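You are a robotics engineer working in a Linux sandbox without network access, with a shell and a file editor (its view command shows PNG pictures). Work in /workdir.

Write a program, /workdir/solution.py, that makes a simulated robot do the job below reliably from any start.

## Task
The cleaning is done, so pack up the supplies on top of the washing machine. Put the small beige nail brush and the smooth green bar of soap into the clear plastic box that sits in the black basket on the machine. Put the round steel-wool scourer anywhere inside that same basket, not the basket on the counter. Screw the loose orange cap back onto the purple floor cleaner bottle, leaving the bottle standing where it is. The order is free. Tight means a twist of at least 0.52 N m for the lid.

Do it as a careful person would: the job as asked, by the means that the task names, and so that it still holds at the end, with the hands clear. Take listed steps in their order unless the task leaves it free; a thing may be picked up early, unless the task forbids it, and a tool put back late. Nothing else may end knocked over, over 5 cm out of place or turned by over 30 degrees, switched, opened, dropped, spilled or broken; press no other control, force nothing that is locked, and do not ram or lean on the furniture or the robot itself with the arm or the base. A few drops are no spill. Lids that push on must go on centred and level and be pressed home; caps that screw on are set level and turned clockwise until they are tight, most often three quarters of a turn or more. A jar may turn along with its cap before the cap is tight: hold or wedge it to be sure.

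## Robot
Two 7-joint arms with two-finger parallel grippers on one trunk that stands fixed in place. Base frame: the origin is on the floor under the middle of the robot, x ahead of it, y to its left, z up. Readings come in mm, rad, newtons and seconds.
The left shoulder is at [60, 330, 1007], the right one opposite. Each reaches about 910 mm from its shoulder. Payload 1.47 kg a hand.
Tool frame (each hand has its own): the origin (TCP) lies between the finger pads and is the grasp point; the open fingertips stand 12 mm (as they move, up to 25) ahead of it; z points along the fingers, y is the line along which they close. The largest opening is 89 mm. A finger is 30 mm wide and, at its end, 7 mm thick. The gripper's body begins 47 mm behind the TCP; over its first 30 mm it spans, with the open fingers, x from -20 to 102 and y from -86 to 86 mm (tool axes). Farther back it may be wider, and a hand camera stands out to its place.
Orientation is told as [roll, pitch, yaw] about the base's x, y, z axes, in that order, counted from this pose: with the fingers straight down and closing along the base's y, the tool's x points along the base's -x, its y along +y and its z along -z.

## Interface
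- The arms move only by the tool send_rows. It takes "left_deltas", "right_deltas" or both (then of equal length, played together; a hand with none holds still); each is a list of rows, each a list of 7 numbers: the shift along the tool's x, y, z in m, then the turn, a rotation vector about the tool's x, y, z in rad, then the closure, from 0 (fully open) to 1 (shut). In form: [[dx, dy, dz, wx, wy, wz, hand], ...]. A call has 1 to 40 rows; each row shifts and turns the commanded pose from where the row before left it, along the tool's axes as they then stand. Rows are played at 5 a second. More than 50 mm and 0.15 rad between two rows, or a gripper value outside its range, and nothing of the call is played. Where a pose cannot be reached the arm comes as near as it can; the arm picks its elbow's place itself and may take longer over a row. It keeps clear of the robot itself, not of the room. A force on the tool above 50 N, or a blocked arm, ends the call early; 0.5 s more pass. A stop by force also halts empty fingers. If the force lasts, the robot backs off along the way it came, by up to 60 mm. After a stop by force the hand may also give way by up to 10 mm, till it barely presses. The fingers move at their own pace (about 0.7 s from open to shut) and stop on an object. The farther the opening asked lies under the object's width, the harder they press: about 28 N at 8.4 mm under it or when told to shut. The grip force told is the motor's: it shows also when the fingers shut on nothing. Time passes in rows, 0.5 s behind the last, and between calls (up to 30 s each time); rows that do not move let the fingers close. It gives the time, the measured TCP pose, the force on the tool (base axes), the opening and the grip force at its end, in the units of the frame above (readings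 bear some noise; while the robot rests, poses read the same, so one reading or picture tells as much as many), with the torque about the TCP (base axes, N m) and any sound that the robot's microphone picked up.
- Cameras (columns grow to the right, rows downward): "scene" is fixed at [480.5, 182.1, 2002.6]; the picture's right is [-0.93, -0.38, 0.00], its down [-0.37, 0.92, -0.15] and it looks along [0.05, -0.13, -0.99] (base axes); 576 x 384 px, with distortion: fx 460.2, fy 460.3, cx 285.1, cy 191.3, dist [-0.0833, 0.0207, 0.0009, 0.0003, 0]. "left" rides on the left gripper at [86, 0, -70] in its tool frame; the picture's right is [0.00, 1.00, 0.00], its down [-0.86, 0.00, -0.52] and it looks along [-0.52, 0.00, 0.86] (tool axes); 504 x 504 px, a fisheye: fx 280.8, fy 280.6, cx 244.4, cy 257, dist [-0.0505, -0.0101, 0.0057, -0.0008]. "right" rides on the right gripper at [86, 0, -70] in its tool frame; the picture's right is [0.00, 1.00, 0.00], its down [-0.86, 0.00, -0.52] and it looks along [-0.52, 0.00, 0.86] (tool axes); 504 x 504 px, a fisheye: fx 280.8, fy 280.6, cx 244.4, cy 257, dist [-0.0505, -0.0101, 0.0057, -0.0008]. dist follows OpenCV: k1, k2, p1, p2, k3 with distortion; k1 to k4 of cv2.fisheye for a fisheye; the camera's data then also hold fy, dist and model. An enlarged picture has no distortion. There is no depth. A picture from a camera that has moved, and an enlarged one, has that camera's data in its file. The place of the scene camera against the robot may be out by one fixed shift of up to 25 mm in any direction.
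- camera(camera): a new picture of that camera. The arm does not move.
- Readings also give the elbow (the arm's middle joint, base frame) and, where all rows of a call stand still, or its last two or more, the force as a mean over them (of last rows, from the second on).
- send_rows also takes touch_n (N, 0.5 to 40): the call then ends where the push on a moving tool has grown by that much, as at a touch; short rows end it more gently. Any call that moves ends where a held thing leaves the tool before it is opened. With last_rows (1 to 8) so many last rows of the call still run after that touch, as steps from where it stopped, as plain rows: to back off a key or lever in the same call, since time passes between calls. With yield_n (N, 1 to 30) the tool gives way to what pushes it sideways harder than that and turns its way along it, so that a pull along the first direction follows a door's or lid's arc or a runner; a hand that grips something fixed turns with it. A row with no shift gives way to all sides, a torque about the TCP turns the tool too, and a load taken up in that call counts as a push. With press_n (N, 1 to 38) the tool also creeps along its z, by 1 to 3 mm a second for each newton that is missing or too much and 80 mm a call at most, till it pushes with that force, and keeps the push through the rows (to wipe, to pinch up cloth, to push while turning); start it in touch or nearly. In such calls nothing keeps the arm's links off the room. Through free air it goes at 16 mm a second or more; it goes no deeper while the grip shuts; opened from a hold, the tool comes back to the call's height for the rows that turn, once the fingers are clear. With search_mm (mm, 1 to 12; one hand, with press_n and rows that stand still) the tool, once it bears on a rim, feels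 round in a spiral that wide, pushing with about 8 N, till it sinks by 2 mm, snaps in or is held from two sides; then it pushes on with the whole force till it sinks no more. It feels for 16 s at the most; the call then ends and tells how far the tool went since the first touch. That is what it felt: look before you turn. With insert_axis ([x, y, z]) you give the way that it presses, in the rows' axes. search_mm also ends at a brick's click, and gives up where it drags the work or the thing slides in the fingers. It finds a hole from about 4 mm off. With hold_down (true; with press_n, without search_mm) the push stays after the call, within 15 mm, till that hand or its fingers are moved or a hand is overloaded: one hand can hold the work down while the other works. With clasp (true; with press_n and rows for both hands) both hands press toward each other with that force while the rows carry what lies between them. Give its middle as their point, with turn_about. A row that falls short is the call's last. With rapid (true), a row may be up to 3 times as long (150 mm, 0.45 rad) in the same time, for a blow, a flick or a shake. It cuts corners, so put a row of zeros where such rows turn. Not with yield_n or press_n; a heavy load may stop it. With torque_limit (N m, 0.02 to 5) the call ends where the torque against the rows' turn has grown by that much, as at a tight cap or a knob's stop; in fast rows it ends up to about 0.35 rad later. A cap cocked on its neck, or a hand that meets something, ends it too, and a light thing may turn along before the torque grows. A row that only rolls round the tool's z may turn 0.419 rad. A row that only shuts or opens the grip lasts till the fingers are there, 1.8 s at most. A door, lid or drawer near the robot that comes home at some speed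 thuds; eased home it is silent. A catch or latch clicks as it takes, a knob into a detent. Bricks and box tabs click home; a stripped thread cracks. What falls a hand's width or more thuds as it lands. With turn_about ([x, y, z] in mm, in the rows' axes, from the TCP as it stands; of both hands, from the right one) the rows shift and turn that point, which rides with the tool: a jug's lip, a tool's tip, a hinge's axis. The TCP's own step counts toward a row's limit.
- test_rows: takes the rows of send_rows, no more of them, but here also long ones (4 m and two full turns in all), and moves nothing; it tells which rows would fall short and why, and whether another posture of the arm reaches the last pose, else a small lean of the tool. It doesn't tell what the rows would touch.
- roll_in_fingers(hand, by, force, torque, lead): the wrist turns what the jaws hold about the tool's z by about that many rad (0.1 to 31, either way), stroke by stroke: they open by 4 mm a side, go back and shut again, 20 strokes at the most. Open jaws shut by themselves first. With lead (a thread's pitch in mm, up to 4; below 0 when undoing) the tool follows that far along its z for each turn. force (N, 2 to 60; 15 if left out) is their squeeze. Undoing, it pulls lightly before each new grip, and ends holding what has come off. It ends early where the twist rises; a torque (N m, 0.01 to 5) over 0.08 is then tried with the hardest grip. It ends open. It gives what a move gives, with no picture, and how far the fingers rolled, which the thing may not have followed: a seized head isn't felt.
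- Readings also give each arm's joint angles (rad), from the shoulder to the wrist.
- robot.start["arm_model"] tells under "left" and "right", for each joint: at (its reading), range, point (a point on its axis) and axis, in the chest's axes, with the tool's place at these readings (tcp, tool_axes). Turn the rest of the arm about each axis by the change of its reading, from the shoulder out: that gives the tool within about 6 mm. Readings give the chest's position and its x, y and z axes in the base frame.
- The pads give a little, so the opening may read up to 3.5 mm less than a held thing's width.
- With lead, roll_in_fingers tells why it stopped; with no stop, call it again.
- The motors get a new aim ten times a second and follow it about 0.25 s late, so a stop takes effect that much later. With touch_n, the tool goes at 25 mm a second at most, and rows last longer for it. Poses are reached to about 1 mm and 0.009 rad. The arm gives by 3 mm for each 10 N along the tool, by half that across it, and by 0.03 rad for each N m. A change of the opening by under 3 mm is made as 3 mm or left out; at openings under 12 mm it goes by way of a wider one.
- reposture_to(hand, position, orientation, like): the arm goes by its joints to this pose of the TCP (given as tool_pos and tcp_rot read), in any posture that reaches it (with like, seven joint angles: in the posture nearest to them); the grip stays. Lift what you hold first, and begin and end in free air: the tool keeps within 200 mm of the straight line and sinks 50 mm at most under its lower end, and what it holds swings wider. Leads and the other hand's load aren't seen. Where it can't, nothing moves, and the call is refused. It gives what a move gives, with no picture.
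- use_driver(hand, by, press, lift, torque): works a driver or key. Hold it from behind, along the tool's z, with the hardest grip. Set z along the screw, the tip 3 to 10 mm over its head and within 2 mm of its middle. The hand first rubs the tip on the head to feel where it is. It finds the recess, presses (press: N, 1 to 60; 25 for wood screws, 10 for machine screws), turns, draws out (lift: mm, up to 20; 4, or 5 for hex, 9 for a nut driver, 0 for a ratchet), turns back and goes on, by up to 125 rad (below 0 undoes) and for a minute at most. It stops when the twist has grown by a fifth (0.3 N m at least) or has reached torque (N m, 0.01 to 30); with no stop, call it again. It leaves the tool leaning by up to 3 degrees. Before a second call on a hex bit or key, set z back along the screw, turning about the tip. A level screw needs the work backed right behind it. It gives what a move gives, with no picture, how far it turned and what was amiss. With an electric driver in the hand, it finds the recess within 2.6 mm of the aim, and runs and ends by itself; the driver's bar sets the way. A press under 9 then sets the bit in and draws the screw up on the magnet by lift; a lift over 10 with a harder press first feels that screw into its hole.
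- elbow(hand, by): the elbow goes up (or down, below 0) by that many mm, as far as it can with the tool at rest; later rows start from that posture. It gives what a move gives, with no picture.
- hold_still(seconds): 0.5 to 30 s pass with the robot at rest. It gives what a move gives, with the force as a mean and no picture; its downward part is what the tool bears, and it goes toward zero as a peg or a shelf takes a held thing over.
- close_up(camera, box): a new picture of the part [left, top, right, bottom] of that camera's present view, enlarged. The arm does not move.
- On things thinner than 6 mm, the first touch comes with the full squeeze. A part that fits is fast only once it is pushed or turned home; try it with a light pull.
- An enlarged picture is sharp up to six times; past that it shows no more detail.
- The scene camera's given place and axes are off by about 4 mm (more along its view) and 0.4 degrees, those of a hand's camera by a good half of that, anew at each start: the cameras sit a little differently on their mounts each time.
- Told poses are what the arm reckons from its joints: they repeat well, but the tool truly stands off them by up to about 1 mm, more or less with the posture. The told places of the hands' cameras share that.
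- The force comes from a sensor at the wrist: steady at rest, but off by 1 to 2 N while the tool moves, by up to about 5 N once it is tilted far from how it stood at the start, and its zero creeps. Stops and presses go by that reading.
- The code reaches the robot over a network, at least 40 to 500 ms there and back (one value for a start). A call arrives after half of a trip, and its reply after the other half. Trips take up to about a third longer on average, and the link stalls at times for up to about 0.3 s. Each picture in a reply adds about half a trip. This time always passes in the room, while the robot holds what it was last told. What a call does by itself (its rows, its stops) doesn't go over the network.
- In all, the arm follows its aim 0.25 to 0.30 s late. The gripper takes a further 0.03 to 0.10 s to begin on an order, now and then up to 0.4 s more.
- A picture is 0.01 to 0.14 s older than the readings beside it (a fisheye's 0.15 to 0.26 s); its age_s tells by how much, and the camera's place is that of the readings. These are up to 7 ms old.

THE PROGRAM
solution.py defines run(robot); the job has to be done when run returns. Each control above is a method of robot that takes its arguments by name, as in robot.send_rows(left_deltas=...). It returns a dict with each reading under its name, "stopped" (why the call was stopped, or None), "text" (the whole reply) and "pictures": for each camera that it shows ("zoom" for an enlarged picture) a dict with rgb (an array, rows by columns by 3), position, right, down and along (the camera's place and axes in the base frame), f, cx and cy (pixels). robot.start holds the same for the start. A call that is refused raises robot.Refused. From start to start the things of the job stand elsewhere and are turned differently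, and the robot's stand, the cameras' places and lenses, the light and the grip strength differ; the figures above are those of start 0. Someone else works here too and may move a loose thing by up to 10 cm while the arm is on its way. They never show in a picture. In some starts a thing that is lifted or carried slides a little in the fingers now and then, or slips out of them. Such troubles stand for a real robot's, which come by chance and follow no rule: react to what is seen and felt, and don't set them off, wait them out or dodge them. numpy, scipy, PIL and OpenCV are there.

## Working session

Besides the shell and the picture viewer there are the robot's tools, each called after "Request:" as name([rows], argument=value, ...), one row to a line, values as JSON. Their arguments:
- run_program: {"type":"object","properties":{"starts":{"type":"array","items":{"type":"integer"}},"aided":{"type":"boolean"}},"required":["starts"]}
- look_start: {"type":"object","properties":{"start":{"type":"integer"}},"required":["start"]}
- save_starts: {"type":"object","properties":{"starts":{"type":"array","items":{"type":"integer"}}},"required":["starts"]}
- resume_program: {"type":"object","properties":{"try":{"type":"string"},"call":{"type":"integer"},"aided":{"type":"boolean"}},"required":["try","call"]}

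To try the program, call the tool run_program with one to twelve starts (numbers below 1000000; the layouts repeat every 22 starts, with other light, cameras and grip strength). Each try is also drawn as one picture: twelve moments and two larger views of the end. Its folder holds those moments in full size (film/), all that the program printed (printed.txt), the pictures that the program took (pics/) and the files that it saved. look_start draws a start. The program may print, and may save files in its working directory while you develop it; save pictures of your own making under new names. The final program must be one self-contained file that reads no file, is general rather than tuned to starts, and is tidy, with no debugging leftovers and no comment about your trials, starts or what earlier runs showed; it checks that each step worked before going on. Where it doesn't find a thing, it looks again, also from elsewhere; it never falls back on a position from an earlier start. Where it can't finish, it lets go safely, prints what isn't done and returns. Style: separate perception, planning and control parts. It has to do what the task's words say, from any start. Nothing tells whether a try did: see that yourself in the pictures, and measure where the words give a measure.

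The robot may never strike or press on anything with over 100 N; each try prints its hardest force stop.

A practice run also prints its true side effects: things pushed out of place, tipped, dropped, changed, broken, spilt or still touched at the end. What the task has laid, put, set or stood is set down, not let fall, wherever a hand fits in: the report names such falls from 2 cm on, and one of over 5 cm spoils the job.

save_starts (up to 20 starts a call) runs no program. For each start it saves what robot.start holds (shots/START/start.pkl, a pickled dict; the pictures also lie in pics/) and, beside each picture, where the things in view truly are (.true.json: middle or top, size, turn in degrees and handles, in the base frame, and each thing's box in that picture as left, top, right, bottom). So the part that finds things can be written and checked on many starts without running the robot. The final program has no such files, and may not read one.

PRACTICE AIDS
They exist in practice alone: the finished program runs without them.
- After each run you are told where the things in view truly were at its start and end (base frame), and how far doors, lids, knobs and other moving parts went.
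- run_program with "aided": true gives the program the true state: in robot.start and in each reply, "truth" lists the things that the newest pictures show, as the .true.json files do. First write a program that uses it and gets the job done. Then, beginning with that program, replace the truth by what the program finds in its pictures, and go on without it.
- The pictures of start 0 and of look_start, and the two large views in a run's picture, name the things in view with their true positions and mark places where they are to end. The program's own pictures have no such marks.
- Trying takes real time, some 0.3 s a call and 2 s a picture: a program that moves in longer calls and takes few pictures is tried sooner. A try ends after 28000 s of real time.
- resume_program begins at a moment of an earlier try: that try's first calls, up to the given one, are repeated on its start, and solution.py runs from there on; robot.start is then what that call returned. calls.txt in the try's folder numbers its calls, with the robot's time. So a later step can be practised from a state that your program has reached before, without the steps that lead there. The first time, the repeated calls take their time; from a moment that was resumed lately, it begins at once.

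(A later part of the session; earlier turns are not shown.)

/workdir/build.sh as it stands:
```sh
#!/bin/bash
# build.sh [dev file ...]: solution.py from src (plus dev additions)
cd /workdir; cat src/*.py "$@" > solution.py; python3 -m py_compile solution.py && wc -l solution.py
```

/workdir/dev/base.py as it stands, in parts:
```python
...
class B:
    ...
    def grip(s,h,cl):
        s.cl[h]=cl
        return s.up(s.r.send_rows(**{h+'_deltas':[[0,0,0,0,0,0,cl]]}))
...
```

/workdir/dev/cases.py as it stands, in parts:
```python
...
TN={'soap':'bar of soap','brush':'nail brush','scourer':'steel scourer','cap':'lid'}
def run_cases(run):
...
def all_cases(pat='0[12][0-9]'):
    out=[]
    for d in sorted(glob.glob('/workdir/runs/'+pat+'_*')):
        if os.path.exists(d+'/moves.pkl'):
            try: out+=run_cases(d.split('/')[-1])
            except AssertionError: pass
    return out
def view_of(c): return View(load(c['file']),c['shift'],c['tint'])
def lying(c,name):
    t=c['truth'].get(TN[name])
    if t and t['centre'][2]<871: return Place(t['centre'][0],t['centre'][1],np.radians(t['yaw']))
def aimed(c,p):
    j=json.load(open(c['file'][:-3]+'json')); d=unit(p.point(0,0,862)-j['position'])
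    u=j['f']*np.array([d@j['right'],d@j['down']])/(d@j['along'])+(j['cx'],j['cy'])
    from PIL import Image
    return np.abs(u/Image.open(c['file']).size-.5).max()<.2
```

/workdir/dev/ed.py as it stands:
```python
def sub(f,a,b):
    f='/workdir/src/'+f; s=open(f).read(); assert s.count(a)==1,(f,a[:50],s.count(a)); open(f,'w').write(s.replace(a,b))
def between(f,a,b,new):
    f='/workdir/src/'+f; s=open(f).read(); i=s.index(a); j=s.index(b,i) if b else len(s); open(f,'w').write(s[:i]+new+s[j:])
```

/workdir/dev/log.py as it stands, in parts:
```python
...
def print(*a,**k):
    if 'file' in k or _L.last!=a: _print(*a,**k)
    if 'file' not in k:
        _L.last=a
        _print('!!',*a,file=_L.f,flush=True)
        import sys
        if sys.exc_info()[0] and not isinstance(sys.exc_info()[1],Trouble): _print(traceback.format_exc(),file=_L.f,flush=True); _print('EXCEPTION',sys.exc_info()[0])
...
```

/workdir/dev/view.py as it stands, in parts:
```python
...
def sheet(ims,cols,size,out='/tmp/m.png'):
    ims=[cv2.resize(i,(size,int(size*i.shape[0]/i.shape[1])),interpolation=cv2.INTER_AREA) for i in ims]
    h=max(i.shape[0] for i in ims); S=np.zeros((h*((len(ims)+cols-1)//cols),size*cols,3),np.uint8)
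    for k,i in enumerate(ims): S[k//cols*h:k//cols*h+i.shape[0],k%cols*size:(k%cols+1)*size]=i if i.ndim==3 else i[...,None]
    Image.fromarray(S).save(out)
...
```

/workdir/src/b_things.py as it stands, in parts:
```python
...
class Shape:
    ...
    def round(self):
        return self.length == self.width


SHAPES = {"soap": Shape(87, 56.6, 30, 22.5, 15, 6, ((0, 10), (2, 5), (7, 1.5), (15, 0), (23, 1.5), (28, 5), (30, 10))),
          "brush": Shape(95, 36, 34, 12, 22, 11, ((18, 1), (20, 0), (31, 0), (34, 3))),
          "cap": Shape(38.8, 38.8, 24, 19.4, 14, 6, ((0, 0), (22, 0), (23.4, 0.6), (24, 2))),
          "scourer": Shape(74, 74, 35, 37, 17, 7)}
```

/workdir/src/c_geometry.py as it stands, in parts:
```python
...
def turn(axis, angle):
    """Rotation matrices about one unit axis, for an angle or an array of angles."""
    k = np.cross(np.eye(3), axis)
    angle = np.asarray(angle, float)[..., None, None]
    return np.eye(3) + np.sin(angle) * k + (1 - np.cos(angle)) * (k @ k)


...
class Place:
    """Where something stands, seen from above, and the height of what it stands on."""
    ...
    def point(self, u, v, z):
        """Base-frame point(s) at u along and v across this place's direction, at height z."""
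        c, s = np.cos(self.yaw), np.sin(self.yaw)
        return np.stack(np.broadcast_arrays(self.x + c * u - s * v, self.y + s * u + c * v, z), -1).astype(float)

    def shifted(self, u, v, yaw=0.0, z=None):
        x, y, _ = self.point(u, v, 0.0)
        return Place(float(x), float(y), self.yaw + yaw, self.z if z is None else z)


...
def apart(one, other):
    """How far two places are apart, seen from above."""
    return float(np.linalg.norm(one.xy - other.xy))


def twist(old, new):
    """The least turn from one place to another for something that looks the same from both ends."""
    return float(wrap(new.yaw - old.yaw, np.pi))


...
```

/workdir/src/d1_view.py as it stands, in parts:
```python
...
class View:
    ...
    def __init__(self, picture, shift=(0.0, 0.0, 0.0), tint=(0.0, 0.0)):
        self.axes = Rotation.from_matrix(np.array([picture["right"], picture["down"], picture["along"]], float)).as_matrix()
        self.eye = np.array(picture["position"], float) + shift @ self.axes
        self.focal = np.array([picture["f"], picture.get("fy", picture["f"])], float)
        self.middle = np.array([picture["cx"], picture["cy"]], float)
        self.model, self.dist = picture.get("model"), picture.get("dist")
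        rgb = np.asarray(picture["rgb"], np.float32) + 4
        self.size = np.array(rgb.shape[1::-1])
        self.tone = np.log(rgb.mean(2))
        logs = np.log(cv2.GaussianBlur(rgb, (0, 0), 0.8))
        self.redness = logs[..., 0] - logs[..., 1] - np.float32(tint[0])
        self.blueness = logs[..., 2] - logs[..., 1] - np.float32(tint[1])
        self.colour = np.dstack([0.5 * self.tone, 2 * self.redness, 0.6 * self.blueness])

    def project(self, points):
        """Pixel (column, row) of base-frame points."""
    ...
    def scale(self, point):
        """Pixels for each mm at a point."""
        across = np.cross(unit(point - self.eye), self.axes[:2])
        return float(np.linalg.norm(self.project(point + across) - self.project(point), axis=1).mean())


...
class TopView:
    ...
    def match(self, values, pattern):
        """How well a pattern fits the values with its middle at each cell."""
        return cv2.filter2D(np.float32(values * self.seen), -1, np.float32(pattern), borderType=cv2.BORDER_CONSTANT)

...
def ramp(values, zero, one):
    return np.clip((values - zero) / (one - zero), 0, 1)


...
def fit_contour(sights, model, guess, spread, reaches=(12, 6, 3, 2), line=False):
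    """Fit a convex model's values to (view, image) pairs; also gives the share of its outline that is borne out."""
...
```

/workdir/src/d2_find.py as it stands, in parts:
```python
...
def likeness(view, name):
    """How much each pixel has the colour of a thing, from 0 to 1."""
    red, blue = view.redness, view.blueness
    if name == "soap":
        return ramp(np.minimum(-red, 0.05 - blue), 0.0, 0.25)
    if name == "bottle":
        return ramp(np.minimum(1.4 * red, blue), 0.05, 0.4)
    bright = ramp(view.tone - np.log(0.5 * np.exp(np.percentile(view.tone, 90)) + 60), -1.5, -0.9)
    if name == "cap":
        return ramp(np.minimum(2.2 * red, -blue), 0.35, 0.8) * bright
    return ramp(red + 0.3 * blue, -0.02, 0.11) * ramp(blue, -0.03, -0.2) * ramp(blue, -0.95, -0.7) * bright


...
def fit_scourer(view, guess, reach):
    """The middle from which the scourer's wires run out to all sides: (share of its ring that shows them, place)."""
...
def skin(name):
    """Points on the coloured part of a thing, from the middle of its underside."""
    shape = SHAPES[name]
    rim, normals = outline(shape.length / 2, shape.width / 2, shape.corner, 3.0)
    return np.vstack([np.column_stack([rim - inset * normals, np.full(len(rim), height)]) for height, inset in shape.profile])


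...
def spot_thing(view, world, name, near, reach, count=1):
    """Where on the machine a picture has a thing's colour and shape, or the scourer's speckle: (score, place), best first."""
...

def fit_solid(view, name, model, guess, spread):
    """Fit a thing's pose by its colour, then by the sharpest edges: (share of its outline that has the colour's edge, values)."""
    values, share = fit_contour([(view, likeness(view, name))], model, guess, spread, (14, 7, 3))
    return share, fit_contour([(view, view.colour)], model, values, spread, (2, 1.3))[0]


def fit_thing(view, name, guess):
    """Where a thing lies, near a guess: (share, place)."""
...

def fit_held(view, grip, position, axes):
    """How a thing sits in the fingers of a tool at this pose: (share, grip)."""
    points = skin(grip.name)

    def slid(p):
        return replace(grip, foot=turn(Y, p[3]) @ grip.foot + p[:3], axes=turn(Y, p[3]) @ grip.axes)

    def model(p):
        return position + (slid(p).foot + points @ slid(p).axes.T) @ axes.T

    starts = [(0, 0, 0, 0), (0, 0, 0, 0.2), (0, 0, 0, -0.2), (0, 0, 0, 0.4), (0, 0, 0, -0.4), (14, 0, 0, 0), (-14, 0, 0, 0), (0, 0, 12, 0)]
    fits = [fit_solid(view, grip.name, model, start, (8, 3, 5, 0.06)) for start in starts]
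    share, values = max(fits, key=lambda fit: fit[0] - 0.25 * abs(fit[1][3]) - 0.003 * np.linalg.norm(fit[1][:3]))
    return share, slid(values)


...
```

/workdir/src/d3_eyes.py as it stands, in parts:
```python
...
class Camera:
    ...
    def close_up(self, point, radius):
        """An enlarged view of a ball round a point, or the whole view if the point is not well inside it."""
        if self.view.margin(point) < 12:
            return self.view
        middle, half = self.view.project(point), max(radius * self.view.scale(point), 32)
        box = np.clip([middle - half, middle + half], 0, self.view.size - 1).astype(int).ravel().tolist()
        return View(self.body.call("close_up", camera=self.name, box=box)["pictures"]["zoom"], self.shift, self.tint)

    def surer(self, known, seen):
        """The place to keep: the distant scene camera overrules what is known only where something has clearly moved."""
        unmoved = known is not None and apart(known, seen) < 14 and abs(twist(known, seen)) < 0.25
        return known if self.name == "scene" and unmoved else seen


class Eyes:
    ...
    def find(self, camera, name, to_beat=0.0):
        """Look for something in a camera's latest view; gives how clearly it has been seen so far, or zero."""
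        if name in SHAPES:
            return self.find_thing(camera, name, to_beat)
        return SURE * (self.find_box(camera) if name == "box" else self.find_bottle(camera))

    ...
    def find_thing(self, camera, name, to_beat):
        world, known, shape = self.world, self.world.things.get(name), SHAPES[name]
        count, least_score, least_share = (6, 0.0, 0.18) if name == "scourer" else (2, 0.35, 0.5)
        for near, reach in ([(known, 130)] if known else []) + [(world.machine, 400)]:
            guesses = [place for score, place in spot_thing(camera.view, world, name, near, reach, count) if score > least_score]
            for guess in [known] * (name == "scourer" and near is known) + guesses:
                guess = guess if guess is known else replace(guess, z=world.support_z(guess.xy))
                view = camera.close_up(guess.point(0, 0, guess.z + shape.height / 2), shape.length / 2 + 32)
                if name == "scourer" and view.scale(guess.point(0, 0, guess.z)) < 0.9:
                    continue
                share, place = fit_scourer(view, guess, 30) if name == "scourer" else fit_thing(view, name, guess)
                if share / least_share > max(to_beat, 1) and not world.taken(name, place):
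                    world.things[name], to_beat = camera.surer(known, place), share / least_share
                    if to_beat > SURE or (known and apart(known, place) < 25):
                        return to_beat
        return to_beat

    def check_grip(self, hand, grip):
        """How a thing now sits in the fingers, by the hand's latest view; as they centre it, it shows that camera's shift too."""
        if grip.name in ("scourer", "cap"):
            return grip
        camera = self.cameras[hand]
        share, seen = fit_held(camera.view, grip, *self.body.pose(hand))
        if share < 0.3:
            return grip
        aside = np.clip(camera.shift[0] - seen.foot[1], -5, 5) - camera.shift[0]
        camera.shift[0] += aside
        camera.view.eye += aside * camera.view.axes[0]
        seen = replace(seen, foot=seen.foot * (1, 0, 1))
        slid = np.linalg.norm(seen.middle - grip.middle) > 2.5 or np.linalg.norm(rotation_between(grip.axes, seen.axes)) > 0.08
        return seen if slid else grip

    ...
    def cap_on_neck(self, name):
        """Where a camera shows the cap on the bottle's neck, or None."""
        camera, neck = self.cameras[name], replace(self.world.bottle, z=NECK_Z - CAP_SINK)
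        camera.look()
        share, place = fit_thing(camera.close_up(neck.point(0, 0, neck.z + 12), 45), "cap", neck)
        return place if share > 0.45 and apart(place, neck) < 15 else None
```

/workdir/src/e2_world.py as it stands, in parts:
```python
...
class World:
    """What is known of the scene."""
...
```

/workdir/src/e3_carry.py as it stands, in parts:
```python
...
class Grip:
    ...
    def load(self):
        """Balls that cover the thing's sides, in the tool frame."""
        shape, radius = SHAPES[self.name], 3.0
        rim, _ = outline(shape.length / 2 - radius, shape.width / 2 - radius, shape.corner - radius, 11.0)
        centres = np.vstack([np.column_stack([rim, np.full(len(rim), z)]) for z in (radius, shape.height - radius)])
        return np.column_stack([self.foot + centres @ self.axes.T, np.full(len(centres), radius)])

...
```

View /tmp/m.png

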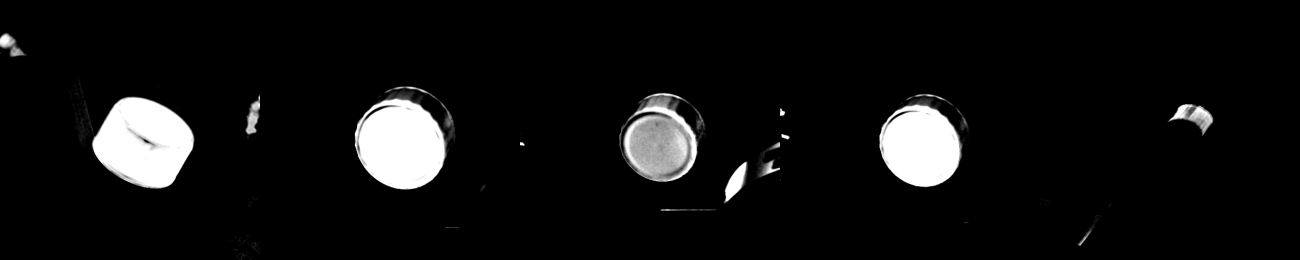

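```bash
cd /workdir/dev && export OMP_NUM_THREADS=1 && cat > d23.py <<'E'
from cases import *
import collections,lib
old=likeness
def mk(b,g,lo,hi):
    def new(view,name):
        red,blue=view.redness,view.blueness
        bright = ramp(view.tone - np.log(0.5 * np.exp(np.percentile(view.tone, 90)) + 60), -1.5, -0.9)
        return ramp(np.minimum(2.2*red+g*view.glare*ramp(-blue,.2,.4),b-blue),lo,hi)*bright
    return new
V=[old,mk(.15,.5,.35,.8),mk(.45,.5,.35,.8),mk(.45,.4,.3,.7),mk(.7,.5,.35,.8)]
def vw(c):
    v=view_of(c); r=load(c['file'])['rgb'][...,0].astype('f'); v.glare=ramp(cv2.GaussianBlur(r,(0,0),.8),205,235); return v
A=all_cases()
if sys.argv[1]=='t':
    by=collections.defaultdict(list)
    for c in A:
        if c['c']=='close_up' and lying(c,'cap') and aimed(c,lying(c,'cap')): by[c['run']].append(c)
    S=[];E=[]
    for run,cs in by.items():
        for c in cs[:7]:
            v=vw(c); p=lying(c,'cap')
            if v.scale(p.point(0,0,862))<2: continue
            r=[fit_thing(v,'cap',p.shifted(2,2)) for lib.likeness in V]; S.append([s for s,q in r]); E.append([apart(p,q) for s,q in r])
    print(len(S)); print(np.sort(S,0)[:10].T.round(2)); print(np.mean(E,0).round(2),np.max(E,0).round(1))
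else:
    by=collections.defaultdict(list); last={}
    for c in A:
        T=last.setdefault(c['run'],{}); T.update(c['truth']); c['all']=dict(T)
        if c['c']=='camera' and c['run']>'020': by[c['run']].append(c)
    F=[[] for v in V]
    for run,cs in by.items():
        for c in cs[:4]+cs[4::5]:
            if 'cleaner bottle' not in c['all'] or 'lid' not in c['all']: continue
            v=vw(c); b=c['all']['cleaner bottle']; w=World(Place(**c['machine'])); w.bottle=Place(*b['centre'][:2],np.radians(b['yaw'])); w.basket=Place(0,0)
            ts=[np.array(c['all']['lid']['centre']),np.r_[b['centre'][:2],1090]]
            for k,lib.likeness in enumerate(V):
                for sc,g in spot_thing(v,w,'cap',w.machine,400,2):
                    if sc>.35:
                        if any(np.linalg.norm(v.project(t)-v.project(g.point(0,0,862)))<30*v.scale(t) for t in ts): continue
                        s,q=fit_thing(v,'cap',g); F[k].append((round(s,2),round(sc,2),run[-3:],c['n'],c['cam'][0],int(q.x),int(q.y)))
    for f in F: print(len(f),sorted(f)[::-1][:5])
E
python3 d23.py t > /tmp/t.txt & python3 d23.py f; wait; cat /tmp/t.txt
```

```text
1 [(0.25, 0.36, '126', 50, 'r', 738, 169)]
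11 [(0.4, 0.36, '124', 138, 's', 644, 173), (0.35, 0.45, '131', 161, 's', 225, -481), (0.34, 0.45, '131', 128, 's', 225, -480), (0.33, 0.42, '131', 113, 'r', 267, -510), (0.3, 0.4, '118', 184, 'l', 818, 313)]
37 [(0.52, 0.41, '124', 138, 's', 644, 173), (0.46, 0.54, '131', 161, 's', 263, -512), (0.42, 0.59, '116', 98, 'l', 744, -245), (0.41, 0.83, '131', 16, 's', 418, -702), (0.41, 0.83, '131', 14, 's', 418, -702)]
245 [(0.66, 0.58, '124', 138, 's', 644, 173), (0.54, 0.5, '113', 160, 's', 756, 87), (0.54, 0.39, '137', 8, 's', 790, -186), (0.53, 0.41, '137', 1, 's', 790, -186), (0.53, 0.41, '129', 1, 's', 742, -188)]
37 [(0.52, 0.41, '124', 138, 's', 644, 173), (0.46, 0.54, '131', 161, 's', 263, -512), (0.42, 0.59, '116', 98, 'l', 744, -245), (0.41, 0.83, '131', 16, 's', 418, -702), (0.41, 0.83, '131', 14, 's', 418, -702)]
142
[[0.39 0.4  0.41 0.42 0.43 0.44 0.45 0.45 0.45 0.49]
 [0.43 0.44 0.64 0.68 0.68 0.7  0.73 0.74 0.77 0.79]
 [0.43 0.43 0.69 0.75 0.76 0.8  0.83 0.85 0.88 0.88]
 [0.43 0.43 0.69 0.73 0.75 0.79 0.83 0.85 0.86 0.86]
 [0.43 0.43 0.7  0.75 0.76 0.79 0.85 0.85 0.87 0.88]]
[2.57 2.62 2.69 2.72 2.69] [11.8 11.5 11.  10.8 11. ]
```

```bash
cd /workdir/dev && export OMP_NUM_THREADS=1 && python3 - <<'E'
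from ed import *
sub('d1_view.py','''        self.colour = np.dstack(''','''        self.glare = ramp(np.exp(logs[..., 0]), 209, 239)     # where red is cut off, orange looks yellow
        self.colour = np.dstack(''')
sub('d2_find.py','return ramp(np.minimum(2.2 * red, -blue), 0.35, 0.8) * bright','return ramp(np.minimum(2.2 * red + 0.5 * view.glare * ramp(blue, -0.2, -0.4), 0.15 - blue), 0.35, 0.8) * bright')
E
cat > d24.py <<'E'
from cases import *
import collections
name=sys.argv[1]
by=collections.defaultdict(list)
for c in all_cases():
    if c['c']=='close_up' and lying(c,name) and aimed(c,lying(c,name)): by[c['run']].append(c)
R=[]
for run,cs in by.items():
    for c in cs[:9]:
        v=view_of(c); p=lying(c,name)
        if v.scale(p.point(0,0,862))<1.5: continue
        s,q=fit_scourer(v,p.shifted(2,2),30) if name=='scourer' else fit_thing(v,name,p.shifted(2,2,.05)); R.append((s,apart(p,q),abs(np.degrees(twist(p,q))),c))
R.sort(key=lambda r:r[0]); print(len(R)); ims=[]
for s,e,a,c in R[:10]:
    print(c['run'][:3],c['run'][-3:],c['n'],c['cam'],'%.2f %.0f %.0f'%(s,e,a),c['truth'][TN[name]].get('tilt'),c['tint'].round(2))
ims=[load(c['file'])['rgb'] for *_,c in R[:10]]
if name!='scourer': ims+=[np.uint8(255*likeness(view_of(c),name)) for *_,c in R[:10]]
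sheet(ims,5,240)
E
python3 d24.py brush
```

```text
222
018 103 33 right 0.00 3 3 0 [-0.06 -0.13]
018 104 168 right 0.00 3 3 0 [ 0.13 -0.27]
018 104 264 right 0.00 3 3 0 [ 0.13 -0.27]
018 105 37 right 0.00 3 3 0 [ 0.07 -0.24]
020 114 40 right 0.00 3 3 0 [ 0.1  -0.25]
020 117 37 right 0.00 3 3 0 [ 0.15 -0.27]
021 125 40 right 0.00 3 3 0 [ 0.05 -0.25]
021 127 40 right 0.00 3 3 0 [ 0.12 -0.23]
022 130 34 right 0.00 3 3 0 [ 0.09 -0.26]
020 118 12 right 0.29 4 6 0 [ 0.09 -0.27]
```

View /tmp/m.png

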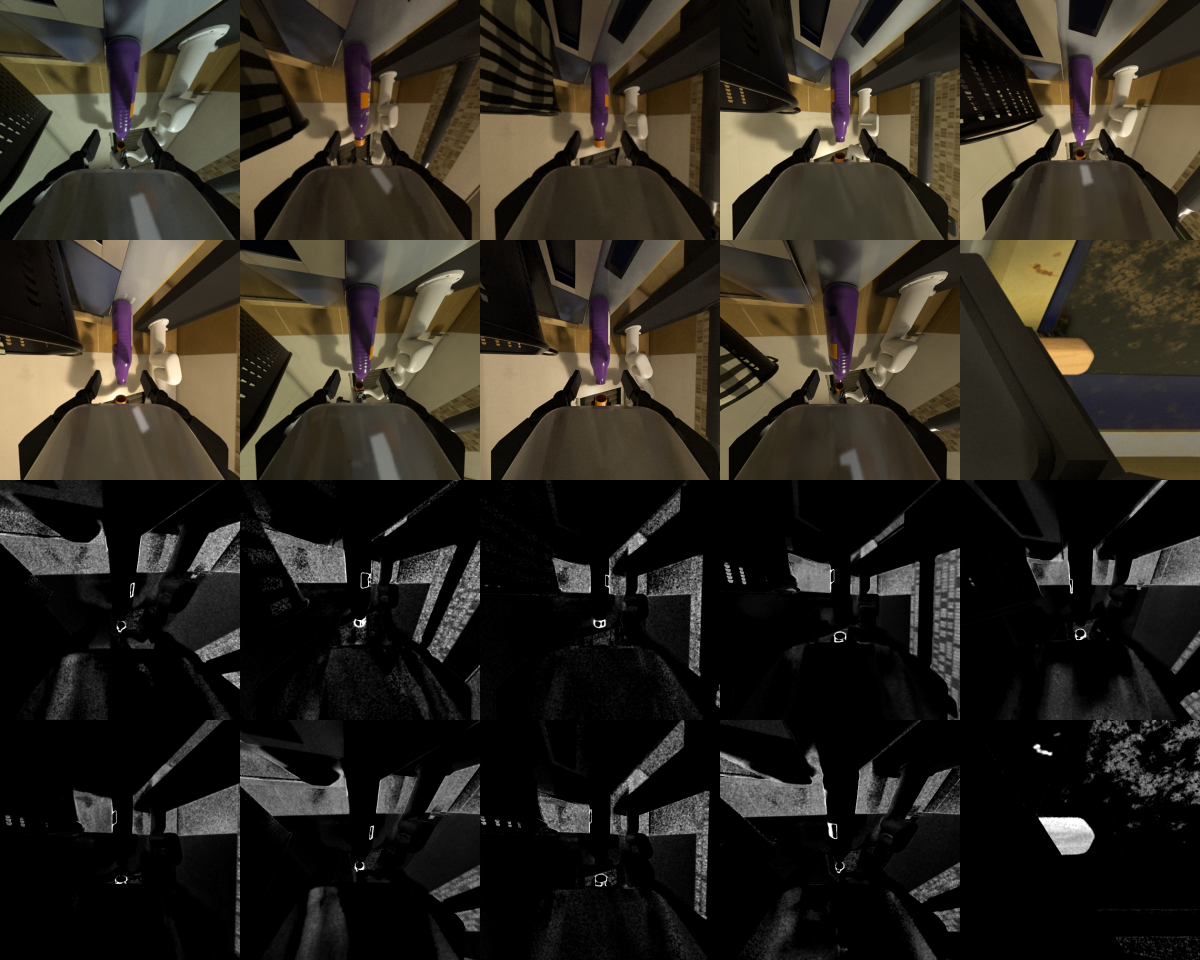

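```bash
cd /workdir/dev && export OMP_NUM_THREADS=1 && sed -i "s/    return np.abs(u\/Image.open/    return d@j['along']>0 and np.abs(u\/Image.open/" cases.py && python3 d24.py soap | head -5; python3 d24.py scourer | head -8;  python3 d24.py brush
```

```text
143
020 113 4 left 0.67 1 0 5 [ 0.1  -0.22]
022 139 4 left 0.68 6 0 5 [ 0.08 -0.21]
021 127 4 left 0.69 4 0 5 [ 0.1  -0.22]
021 112 4 left 0.69 3 1 5 [ 0.04 -0.19]
145
021 115 19 right 0.16 3 0 0 [ 0.09 -0.2 ]
021 115 14 right 0.16 3 0 0 [ 0.09 -0.2 ]
021 115 20 right 0.17 3 0 0 [ 0.09 -0.2 ]
021 115 15 right 0.17 3 0 0 [ 0.09 -0.2 ]
021 115 22 right 0.17 3 0 0 [ 0.09 -0.2 ]
018 105 447 left 0.18 3 0 2 [ 0.06 -0.21]
018 105 433 left 0.18 3 0 2 [ 0.06 -0.21]
213
020 118 12 right 0.29 4 6 0 [ 0.09 -0.27]
022 139 5 left 0.34 9 2 0 [ 0.08 -0.21]
020 112 12 right 0.36 5 18 0 [ 0.21 -0.3 ]
021 112 11 right 0.36 5 18 0 [ 0.2 -0.3]
021 127 5 left 0.39 3 1 0 [ 0.1  -0.22]
022 131 162 scene 0.39 11 1 180 [ 0.07 -0.18]
020 116 5 left 0.39 1 2 0 [ 0.11 -0.2 ]
021 116 5 left 0.39 1 2 0 [ 0.11 -0.19]
021 129 5 left 0.45 6 2 0 [ 0.09 -0.24]
020 112 5 left 0.45 3 5 0 [ 0.04 -0.19]
```

View /tmp/m.png

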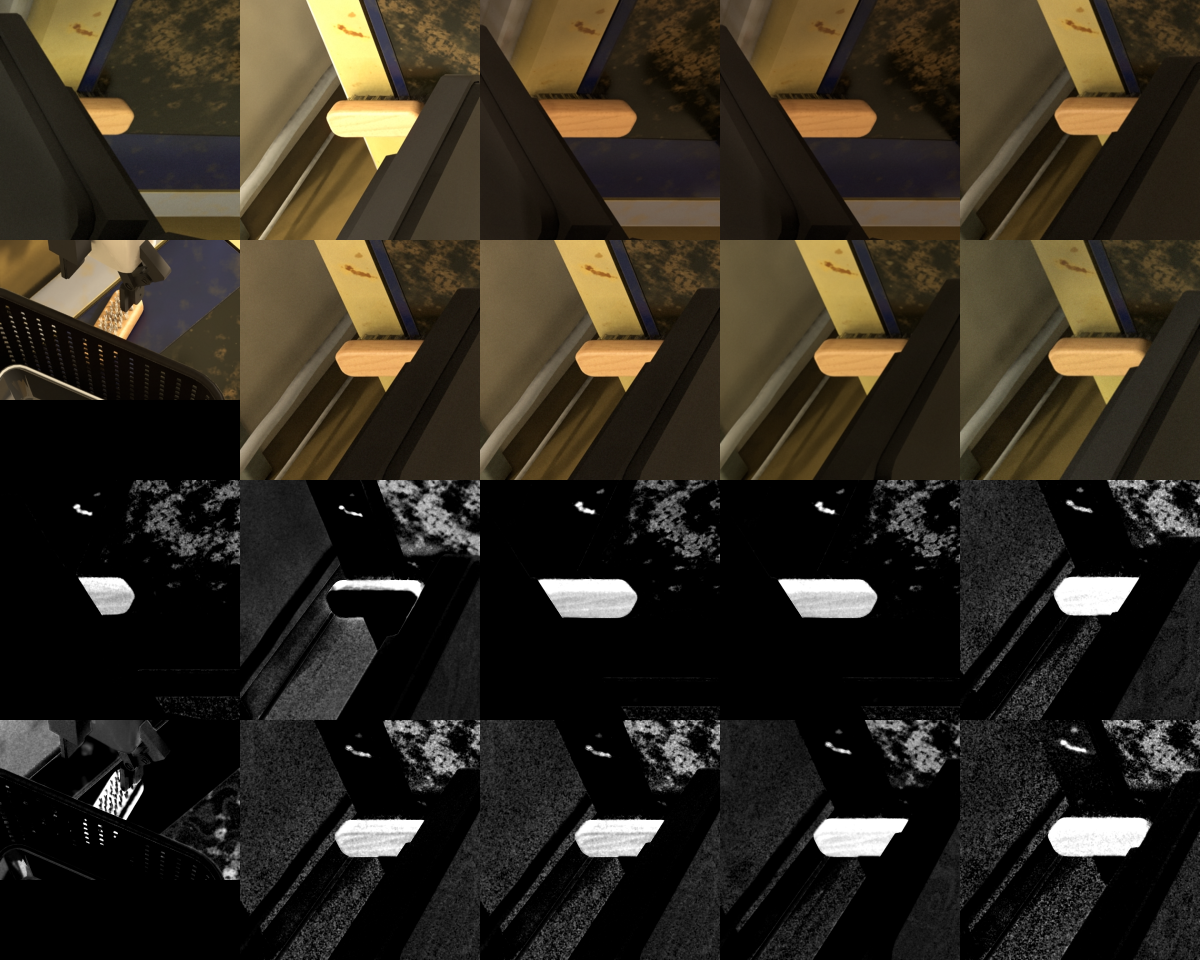

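```bash
cd /workdir/dev && export OMP_NUM_THREADS=1 && cat > /tmp/x.py <<'E'
import sys,re; sys.path.insert(0,'/workdir/dev')
from cases import *
R=[]
for f in sorted(glob.glob('/workdir/runs/02*/log.txt')):
    step=''; run=f.split('/')[-2]
    for l in open(f):
        if re.match('PICK|PLACE|SEEK|REST|HOLD',l): step=l.split()[0]
        m=re.match(r'\s+fit_thing (\S+)',l)
        if m: last=float(m[1])
        m=re.search(r'find brush by (\w+) #(\d+)',l)
        if m and step=='PICK': R.append((last,run,int(m[2])))
R.sort(); ims=[]; L=[]
for s,run,n in R[:10]:
    c=[c for c in run_cases(run) if c['n']==n][0]; print(s,run,n); ims.append(load(c['file'])['rgb']); L.append(np.uint8(255*likeness(view_of(c),'brush')))
sheet(ims+L,5,240)
E
python3 /tmp/x.py
```

```text
0.51 022_start131 114
0.54 022_start131 170
0.56 022_start131 147
0.6 022_start131 167
0.61 022_start131 143
0.61 022_start139 133
0.67 022_start131 117
0.67 022_start139 130
0.68 022_start139 116
0.73 022_start139 113
```

View /tmp/m.png

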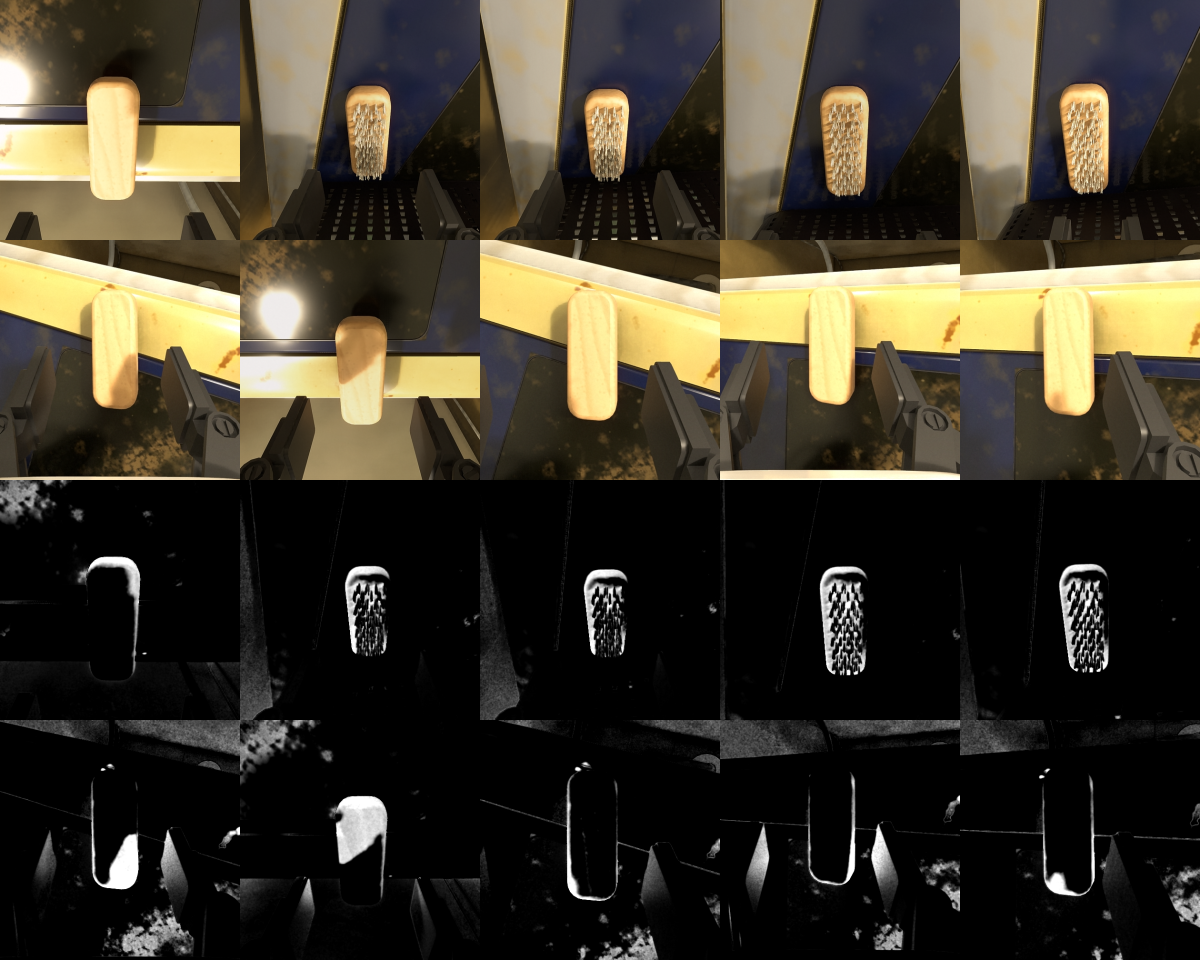

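```bash
cd /workdir/dev && export OMP_NUM_THREADS=1 && cat > d25.py <<'E'
from cases import *
import collections
def edge_fit(view,name,g,reaches):
    points=skin(name)
    model=lambda p: points @ (turn(Z, p[3]) @ turn(Y, p[4]) @ turn(X, p[5])).T + p[:3]
    v,s=fit_contour([(view,view.colour)],model,(g.x,g.y,g.z,g.yaw,0,0),(8,8,3,.15,.06,.03),reaches)
    return s,Place(v[0],v[1],v[3])
rng=np.random.default_rng(0)
for name in sys.argv[1:]:
    by=collections.defaultdict(list)
    for c in all_cases():
        if c['c']=='close_up' and lying(c,name) and aimed(c,lying(c,name)): by[c['run']].append(c)
    T=[];F=[]
    for run,cs in by.items():
        for c in cs[:12]:
            v=view_of(c); p=lying(c,name); d=np.linalg.norm(v.eye-p.point(0,0,862))
            if d>300 or v.scale(p.point(0,0,862))<1.5: continue
            s,q=edge_fit(v,name,p.shifted(*rng.normal(0,3,2),rng.normal(0,.04)),(10,6,3,2)); T.append((round(s,2),round(apart(p,q)),run[-3:],c['n']))
            for k in range(3):
                a=rng.uniform(0,7); g=p.shifted(rng.uniform(25,60)*np.cos(a),rng.uniform(25,60)*np.sin(a),rng.normal(0,.1))
                s,q=edge_fit(v,name,g,(10,6,3,2))
                if apart(p,q)>10: F.append((round(s,2),round(apart(p,q)),run[-3:],c['n']))
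    print(name,len(T),sorted(T)[:8],np.percentile([t[0] for t in T],(10,25,50)),max(t[1] for t in T)); print('  false',len(F),sorted(F)[::-1][:6]); print([t for t in T if t[2] in('131','139')])
E
python3 d25.py brush > /tmp/t.txt & python3 d25.py cap soap; wait; cat /tmp/t.txt
python3 - <<'E'
from cases import *
for run,n,pts in (('022_start131',114,[(.47,.65),(.8,.63),(.6,.85),(.8,.75)]),('022_start139',130,[(.47,.5),(.8,.3),(.8,.15)]),('022_start139',113,[(.45,.45),(.8,.25),(.8,.13)]),('022_start139',5,[(.55,.53),(.42,.2)]),('022_start139',19,[(.75,.6),(.05,.6),(.88,.6)]),('022_start131',143,[(.15,.4)])):
    c=[c for c in run_cases(run) if c['n']==n][0]; v=view_of(c); h,w=v.tone.shape; r=load(c['file'])['rgb']
    print(run[-3:],n,[(r[int(y*h),int(x*w)].tolist(),round(float(v.redness[int(y*h),int(x*w)]),2),round(float(v.blueness[int(y*h),int(x*w)]),2)) for x,y in pts])
E
```

```text
cap 101 [(0.5, 3, '111', 46), (0.55, 2, '111', 50), (0.74, 3, '128', 23), (0.75, 4, '139', 39), (0.77, 4, '139', 40), (0.79, 2, '135', 20), (0.79, 3, '128', 27), (0.8, 1, '131', 25)] [0.81 0.82 0.84] 6
  false 303 [(0.33, 39, '112', 47), (0.33, 19, '111', 19), (0.32, 43, '123', 14), (0.31, 46, '119', 33), (0.31, 41, '104', 19), (0.31, 39, '134', 14)]
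[(0.82, 1, '131', 22), (0.8, 1, '131', 25), (0.86, 5, '139', 19), (0.82, 5, '139', 20), (0.87, 5, '139', 28), (0.88, 4, '139', 35), (0.75, 4, '139', 39), (0.77, 4, '139', 40), (0.89, 4, '139', 48)]
soap 100 [(0.61, 2, '128', 92), (0.62, 3, '135', 104), (0.63, 2, '106', 93), (0.63, 2, '106', 479), (0.63, 2, '106', 483), (0.63, 2, '118', 93), (0.63, 6, '139', 88), (0.63, 7, '140', 105)] [0.65 0.67 0.69] 7
  false 300 [(0.33, 60, '119', 198), (0.32, 63, '112', 132), (0.32, 59, '119', 115), (0.29, 24, '139', 92), (0.29, 17, '119', 108), (0.28, 32, '119', 202)]
[(0.68, 2, '131', 90), (0.76, 1, '131', 94), (0.63, 6, '139', 88), (0.64, 6, '139', 92)]
brush 148 [(0.38, 0, '121', 156), (0.38, 6, '121', 133), (0.38, 6, '121', 136), (0.39, 6, '121', 128), (0.51, 2, '139', 113), (0.51, 2, '139', 116), (0.52, 2, '121', 159), (0.52, 2, '124', 108)] [0.58 0.66 0.7 ] 6
  false 444 [(0.51, 27, '130', 139), (0.47, 31, '140', 148), (0.47, 25, '138', 137), (0.46, 22, '104', 126), (0.44, 19, '101', 418), (0.44, 18, '104', 548)]
[(0.68, 1, '131', 114), (0.71, 1, '131', 117), (0.64, 5, '131', 143), (0.61, 5, '131', 147), (0.67, 5, '131', 158), (0.65, 5, '131', 167), (0.55, 5, '131', 170), (0.51, 2, '139', 113), (0.51, 2, '139', 116), (0.54, 2, '139', 127), (0.52, 2, '139', 130), (0.52, 2, '139', 133)]
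131 114 [([255, 238, 174], -0.05, -0.06), ([250, 222, 128], -0.0, -0.29), ([141, 124, 86], 0.01, -0.1), ([248, 236, 203], -0.07, 0.1)]
139 130 [([255, 236, 155], -0.0, -0.21), ([255, 246, 148], -0.05, -0.29), ([39, 31, 17], 0.15, -0.31)]
139 113 [([255, 250, 166], -0.06, -0.2), ([254, 253, 150], -0.08, -0.3), ([253, 250, 213], -0.07, 0.05)]
139 5 [([253, 251, 169], -0.07, -0.18), ([253, 253, 151], -0.08, -0.3)]
139 19 [([211, 201, 184], -0.04, 0.13), ([204, 184, 151], 0.01, 0.01), ([247, 208, 116], 0.08, -0.36)]
131 143 [([191, 179, 158], -0.06, 0.12)]
```

```bash
cd /workdir/dev && export OMP_NUM_THREADS=1 && cat > d26.py <<'E'
from cases import *
import collections,lib
old=likeness
def mk(a,b,c,d,k):
    def new(view,name):
        blue=view.blueness
        return np.maximum(old(view,name),k*view.glare*ramp(blue,a,b)*ramp(blue,c,d))
    return new
V=[old,mk(.02,-.06,-.29,-.22,1),mk(.02,-.06,-.27,-.17,.7),mk(0,-.08,-.35,-.25,.6)]
A=all_cases()
if sys.argv[1]=='t':
    by=collections.defaultdict(list)
    for c in A:
        if c['c']=='close_up' and lying(c,'brush') and aimed(c,lying(c,'brush')): by[c['run']].append(c)
    S=[];E=[]
    for run,cs in by.items():
        for c in cs[:12]:
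            v=view_of(c); p=lying(c,'brush')
            if v.scale(p.point(0,0,862))<1.5 or v.glare.mean()<.01: continue
            r=[fit_thing(v,'brush',p.shifted(2,2)) for lib.likeness in V]; S.append([s for s,q in r]); E.append([apart(p,q) for s,q in r])
            if np.ptp(S[-1])>.1: print(run[-3:],c['n'],np.round(S[-1],2),np.round(E[-1]))
    print(len(S)); print(np.mean(E,0).round(2),np.max(E,0).round(1))
else:
    by=collections.defaultdict(list); last={}
    for c in A:
        T=last.setdefault(c['run'],{}); T.update(c['truth']); c['all']=dict(T)
        if c['c']=='camera' and c['run']>'020': by[c['run']].append(c)
    F=[[] for v in V]
    for run,cs in by.items():
        for c in cs[:4]+cs[4::5]:
            if 'cleaner bottle' not in c['all'] or 'nail brush' not in c['all']: continue
            v=view_of(c); b=c['all']['cleaner bottle']; w=World(Place(**c['machine'])); w.bottle=Place(*b['centre'][:2],np.radians(b['yaw'])); w.basket=Place(0,0)
            if v.glare.mean()<.005: continue
            ts=[np.array(c['all']['nail brush']['centre'])]
            for k,lib.likeness in enumerate(V):
                for sc,g in spot_thing(v,w,'brush',w.machine,400,2):
                    if sc>.35:
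                        if any(np.linalg.norm(v.project(t)-v.project(g.point(0,0,872)))<40*v.scale(t) for t in ts): continue
                        s,q=fit_thing(v,'brush',g); F[k].append((round(s,2),round(sc,2),run[-3:],c['n'],c['cam'][0],int(q.x),int(q.y)))
    for f in F: print(len(f),sorted(f)[::-1][:5])
E
python3 d26.py t > /tmp/t.txt & python3 d26.py f; wait; cat /tmp/t.txt
```

```text
91 [(0.47, 0.48, '139', 2, 'l', 401, 291), (0.46, 0.62, '131', 39, 'l', 421, -401), (0.44, 0.54, '131', 161, 's', 912, -409), (0.44, 0.36, '137', 161, 's', 546, 299), (0.43, 0.52, '131', 128, 's', 913, -409)]
96 [(0.47, 0.48, '139', 2, 'l', 401, 291), (0.46, 0.62, '131', 39, 'l', 421, -401), (0.44, 0.53, '131', 161, 's', 912, -409), (0.44, 0.36, '137', 161, 's', 546, 299), (0.43, 0.52, '131', 128, 's', 913, -409)]
94 [(0.47, 0.48, '139', 2, 'l', 401, 291), (0.46, 0.62, '131', 39, 'l', 421, -401), (0.44, 0.54, '131', 161, 's', 912, -409), (0.44, 0.36, '137', 161, 's', 546, 299), (0.43, 0.52, '131', 128, 's', 913, -409)]
91 [(0.47, 0.48, '139', 2, 'l', 401, 291), (0.46, 0.62, '131', 39, 'l', 421, -401), (0.44, 0.54, '131', 161, 's', 912, -409), (0.44, 0.36, '137', 161, 's', 546, 299), (0.43, 0.52, '131', 128, 's', 913, -409)]
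131 12 [0.51 0.67 0.67 0.58] [3. 4. 4. 3.]
131 15 [0.61 0.74 0.71 0.73] [7. 8. 8. 7.]
131 114 [0.51 0.9  0.91 0.83] [1. 1. 1. 1.]
131 117 [0.66 0.86 0.86 0.76] [1. 1. 1. 1.]
131 143 [0.62 0.74 0.75 0.75] [6. 4. 4. 4.]
131 147 [0.56 0.7  0.7  0.69] [5. 3. 3. 3.]
131 158 [0.6  0.74 0.74 0.74] [5. 3. 3. 3.]
131 167 [0.61 0.71 0.7  0.7 ] [5. 3. 3. 3.]
131 170 [0.53 0.65 0.66 0.65] [6. 3. 3. 3.]
139 5 [0.34 0.61 0.63 0.56] [ 9.  9.  9. 10.]
139 113 [0.73 0.66 0.8  0.81] [2. 2. 2. 2.]
139 116 [0.68 0.64 0.73 0.8 ] [2. 2. 2. 2.]
139 127 [0.79 0.63 0.77 0.83] [2. 2. 1. 1.]
139 130 [0.67 0.76 0.61 0.82] [2. 2. 2. 2.]
139 133 [0.61 0.65 0.64 0.84] [2. 2. 3. 2.]
99
[3.14 3.08 3.07 3.07] [11.  11.  11.1 11. ]
```

```bash
cd /workdir/dev && export OMP_NUM_THREADS=1 && python3 - <<'E'
from ed import *
sub('d2_find.py','''    return ramp(red + 0.3 * blue, -0.02, 0.11) * ramp(blue, -0.03, -0.2) * ramp(blue, -0.95, -0.7) * bright
''','''    wood = ramp(red + 0.3 * blue, -0.02, 0.11) * ramp(blue, -0.03, -0.2) * ramp(blue, -0.95, -0.7) * bright
    return np.maximum(wood, 0.6 * view.glare * ramp(blue, 0.0, -0.08) * ramp(blue, -0.35, -0.25))
''')
sub('d1_view.py','# where red is cut off, orange looks yellow','# where red is cut off, so that redness tells nothing')
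between('d2_find.py','def fit_solid(','def fit_held(','''def fit_solid(view, image, model, guess, spread):
    """Fit a thing's pose to an image, then to the sharpest edges: (share of its outline that the image bears out, values)."""
    values, share = fit_contour([(view, image)], model, guess, spread, (14, 7, 3))
    return share, fit_contour([(view, view.colour)], model, values, spread, (2, 1.3))[0]


def fit_thing(view, name, guess, by_colour=True):
    """Where a thing lies, near a guess, by its colour or else by any edges: (share, place)."""
    points, image = skin(name), likeness(view, name) if by_colour else view.colour
    share, (x, y, _, yaw, *_) = fit_solid(
        view, image, lambda p: points @ (turn(Z, p[3]) @ turn(Y, p[4]) @ turn(X, p[5])).T + p[:3],
        (guess.x, guess.y, guess.z, guess.yaw, 0, 0), (15, 15, 3, 0.3, 0.06, 0.03))
    return share, Place(x, y, guess.yaw if SHAPES[name].round else yaw, guess.z)


''')
sub('d2_find.py','''    points = skin(grip.name)

    def slid(p):''','''    points, image = skin(grip.name), likeness(view, grip.name)

    def slid(p):''')
sub('d2_find.py','fits = [fit_solid(view, grip.name, model','fits = [fit_solid(view, image, model')
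E
grep -n "def fit_held" -B3 -A3 ../src/d2_find.py
python3 - <<'E'
import re
s=open('d25.py').read()
s=re.sub(r"def edge_fit.*?rng=", "def edge_fit(view,name,g,reaches): return fit_thing(view,name,g,False)\nrng=", s, flags=re.S)
s=s.replace("if apart(p,q)>10: F","if apart(p,q)>10 and apart(g,q)<12: F").replace("; print([t for t in T if t[2] in('131','139')])","")
open('d25.py','w').write(s)
E
python3 d25.py brush > /tmp/t.txt & python3 d25.py cap soap; wait; cat /tmp/t.txt
```

```text
141-    return share, Place(x, y, guess.yaw if SHAPES[name].round else yaw, guess.z)
142-
143-
144:def fit_held(view, grip, position, axes):
145-    """How a thing sits in the fingers of a tool at this pose: (share, grip)."""
146-    points, image = skin(grip.name), likeness(view, grip.name)
147-
cap 101 [(0.72, 1, '111', 46), (0.73, 1, '111', 50), (0.74, 2, '127', 27), (0.82, 5, '139', 39), (0.84, 1, '131', 22), (0.84, 1, '131', 25), (0.85, 2, '112', 25), (0.85, 4, '128', 23)] [0.87 0.9  0.91] 6
  false 187 [(0.33, 36, '116', 20), (0.32, 41, '112', 47), (0.31, 45, '119', 33), (0.31, 40, '119', 14), (0.31, 37, '104', 19), (0.3, 44, '133', 15)]
soap 100 [(0.75, 7, '139', 88), (0.76, 2, '124', 83), (0.76, 3, '106', 93), (0.76, 3, '106', 483), (0.76, 4, '125', 95), (0.76, 7, '139', 92), (0.76, 8, '140', 105), (0.77, 3, '119', 86)] [0.78 0.79 0.8 ] 8
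  false 248 [(0.35, 60, '119', 198), (0.33, 59, '110', 85), (0.32, 63, '112', 132), (0.32, 59, '119', 115), (0.32, 31, '119', 202), (0.32, 24, '112', 132)]
brush 148 [(0.3, 2, '139', 116), (0.4, 6, '121', 128), (0.43, 3, '102', 256), (0.45, 1, '121', 156), (0.45, 4, '102', 253), (0.51, 2, '139', 113), (0.55, 4, '121', 133), (0.55, 4, '121', 136)] [0.6  0.69 0.74] 6
  false 239 [(0.54, 26, '130', 139), (0.49, 25, '138', 137), (0.44, 33, '133', 117), (0.43, 33, '124', 122), (0.42, 34, '129', 137), (0.42, 34, '129', 137)]
```

```bash
cd /workdir/dev && export OMP_NUM_THREADS=1 && python3 - <<'E'
from ed import *
sub('d3_eyes.py','''            return self.find_thing(camera, name, to_beat)
''','''            return self.find_thing(camera, name, to_beat) or self.confirm_thing(camera, name)
''')
sub('d3_eyes.py','''    def check_grip(self, hand, grip):''','''    def confirm_thing(self, camera, name):
        """Glare can take a thing's colour; then its edges alone may show that it still lies where it was."""
        known = self.world.things.get(name)
        if known is None or name == "scourer":
            return 0.0
        share, place = fit_thing(camera.close_up_of(name, known), name, known, by_colour=False)
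        if share < 0.6 or apart(known, place) > 12:
            return 0.0
        self.world.things[name] = camera.surer(known, place)
        return 1.0

    def check_grip(self, hand, grip):''')
sub('d3_eyes.py','''    def surer(self, known, seen):''','''    def close_up_of(self, name, place):
        shape = SHAPES[name]
        return self.close_up(place.point(0, 0, place.z + shape.height / 2), shape.length / 2 + 32)

    def surer(self, known, seen):''')
sub('d3_eyes.py','view = camera.close_up(guess.point(0, 0, guess.z + shape.height / 2), shape.length / 2 + 32)','view = camera.close_up_of(name, guess)')
sub('d3_eyes.py','world, known, shape = self.world, self.world.things.get(name), SHAPES[name]','world, known = self.world, self.world.things.get(name)')
sub('d3_eyes.py','''camera.close_up(neck.point(0, 0, neck.z + 12), 45), "cap", neck)''','''camera.close_up_of("cap", neck), "cap", neck)''')
E
cd .. && ./build.sh dev/log.py && python3 -m pyflakes solution.py 2>/dev/null | head
```

```text
2099 solution.py
```

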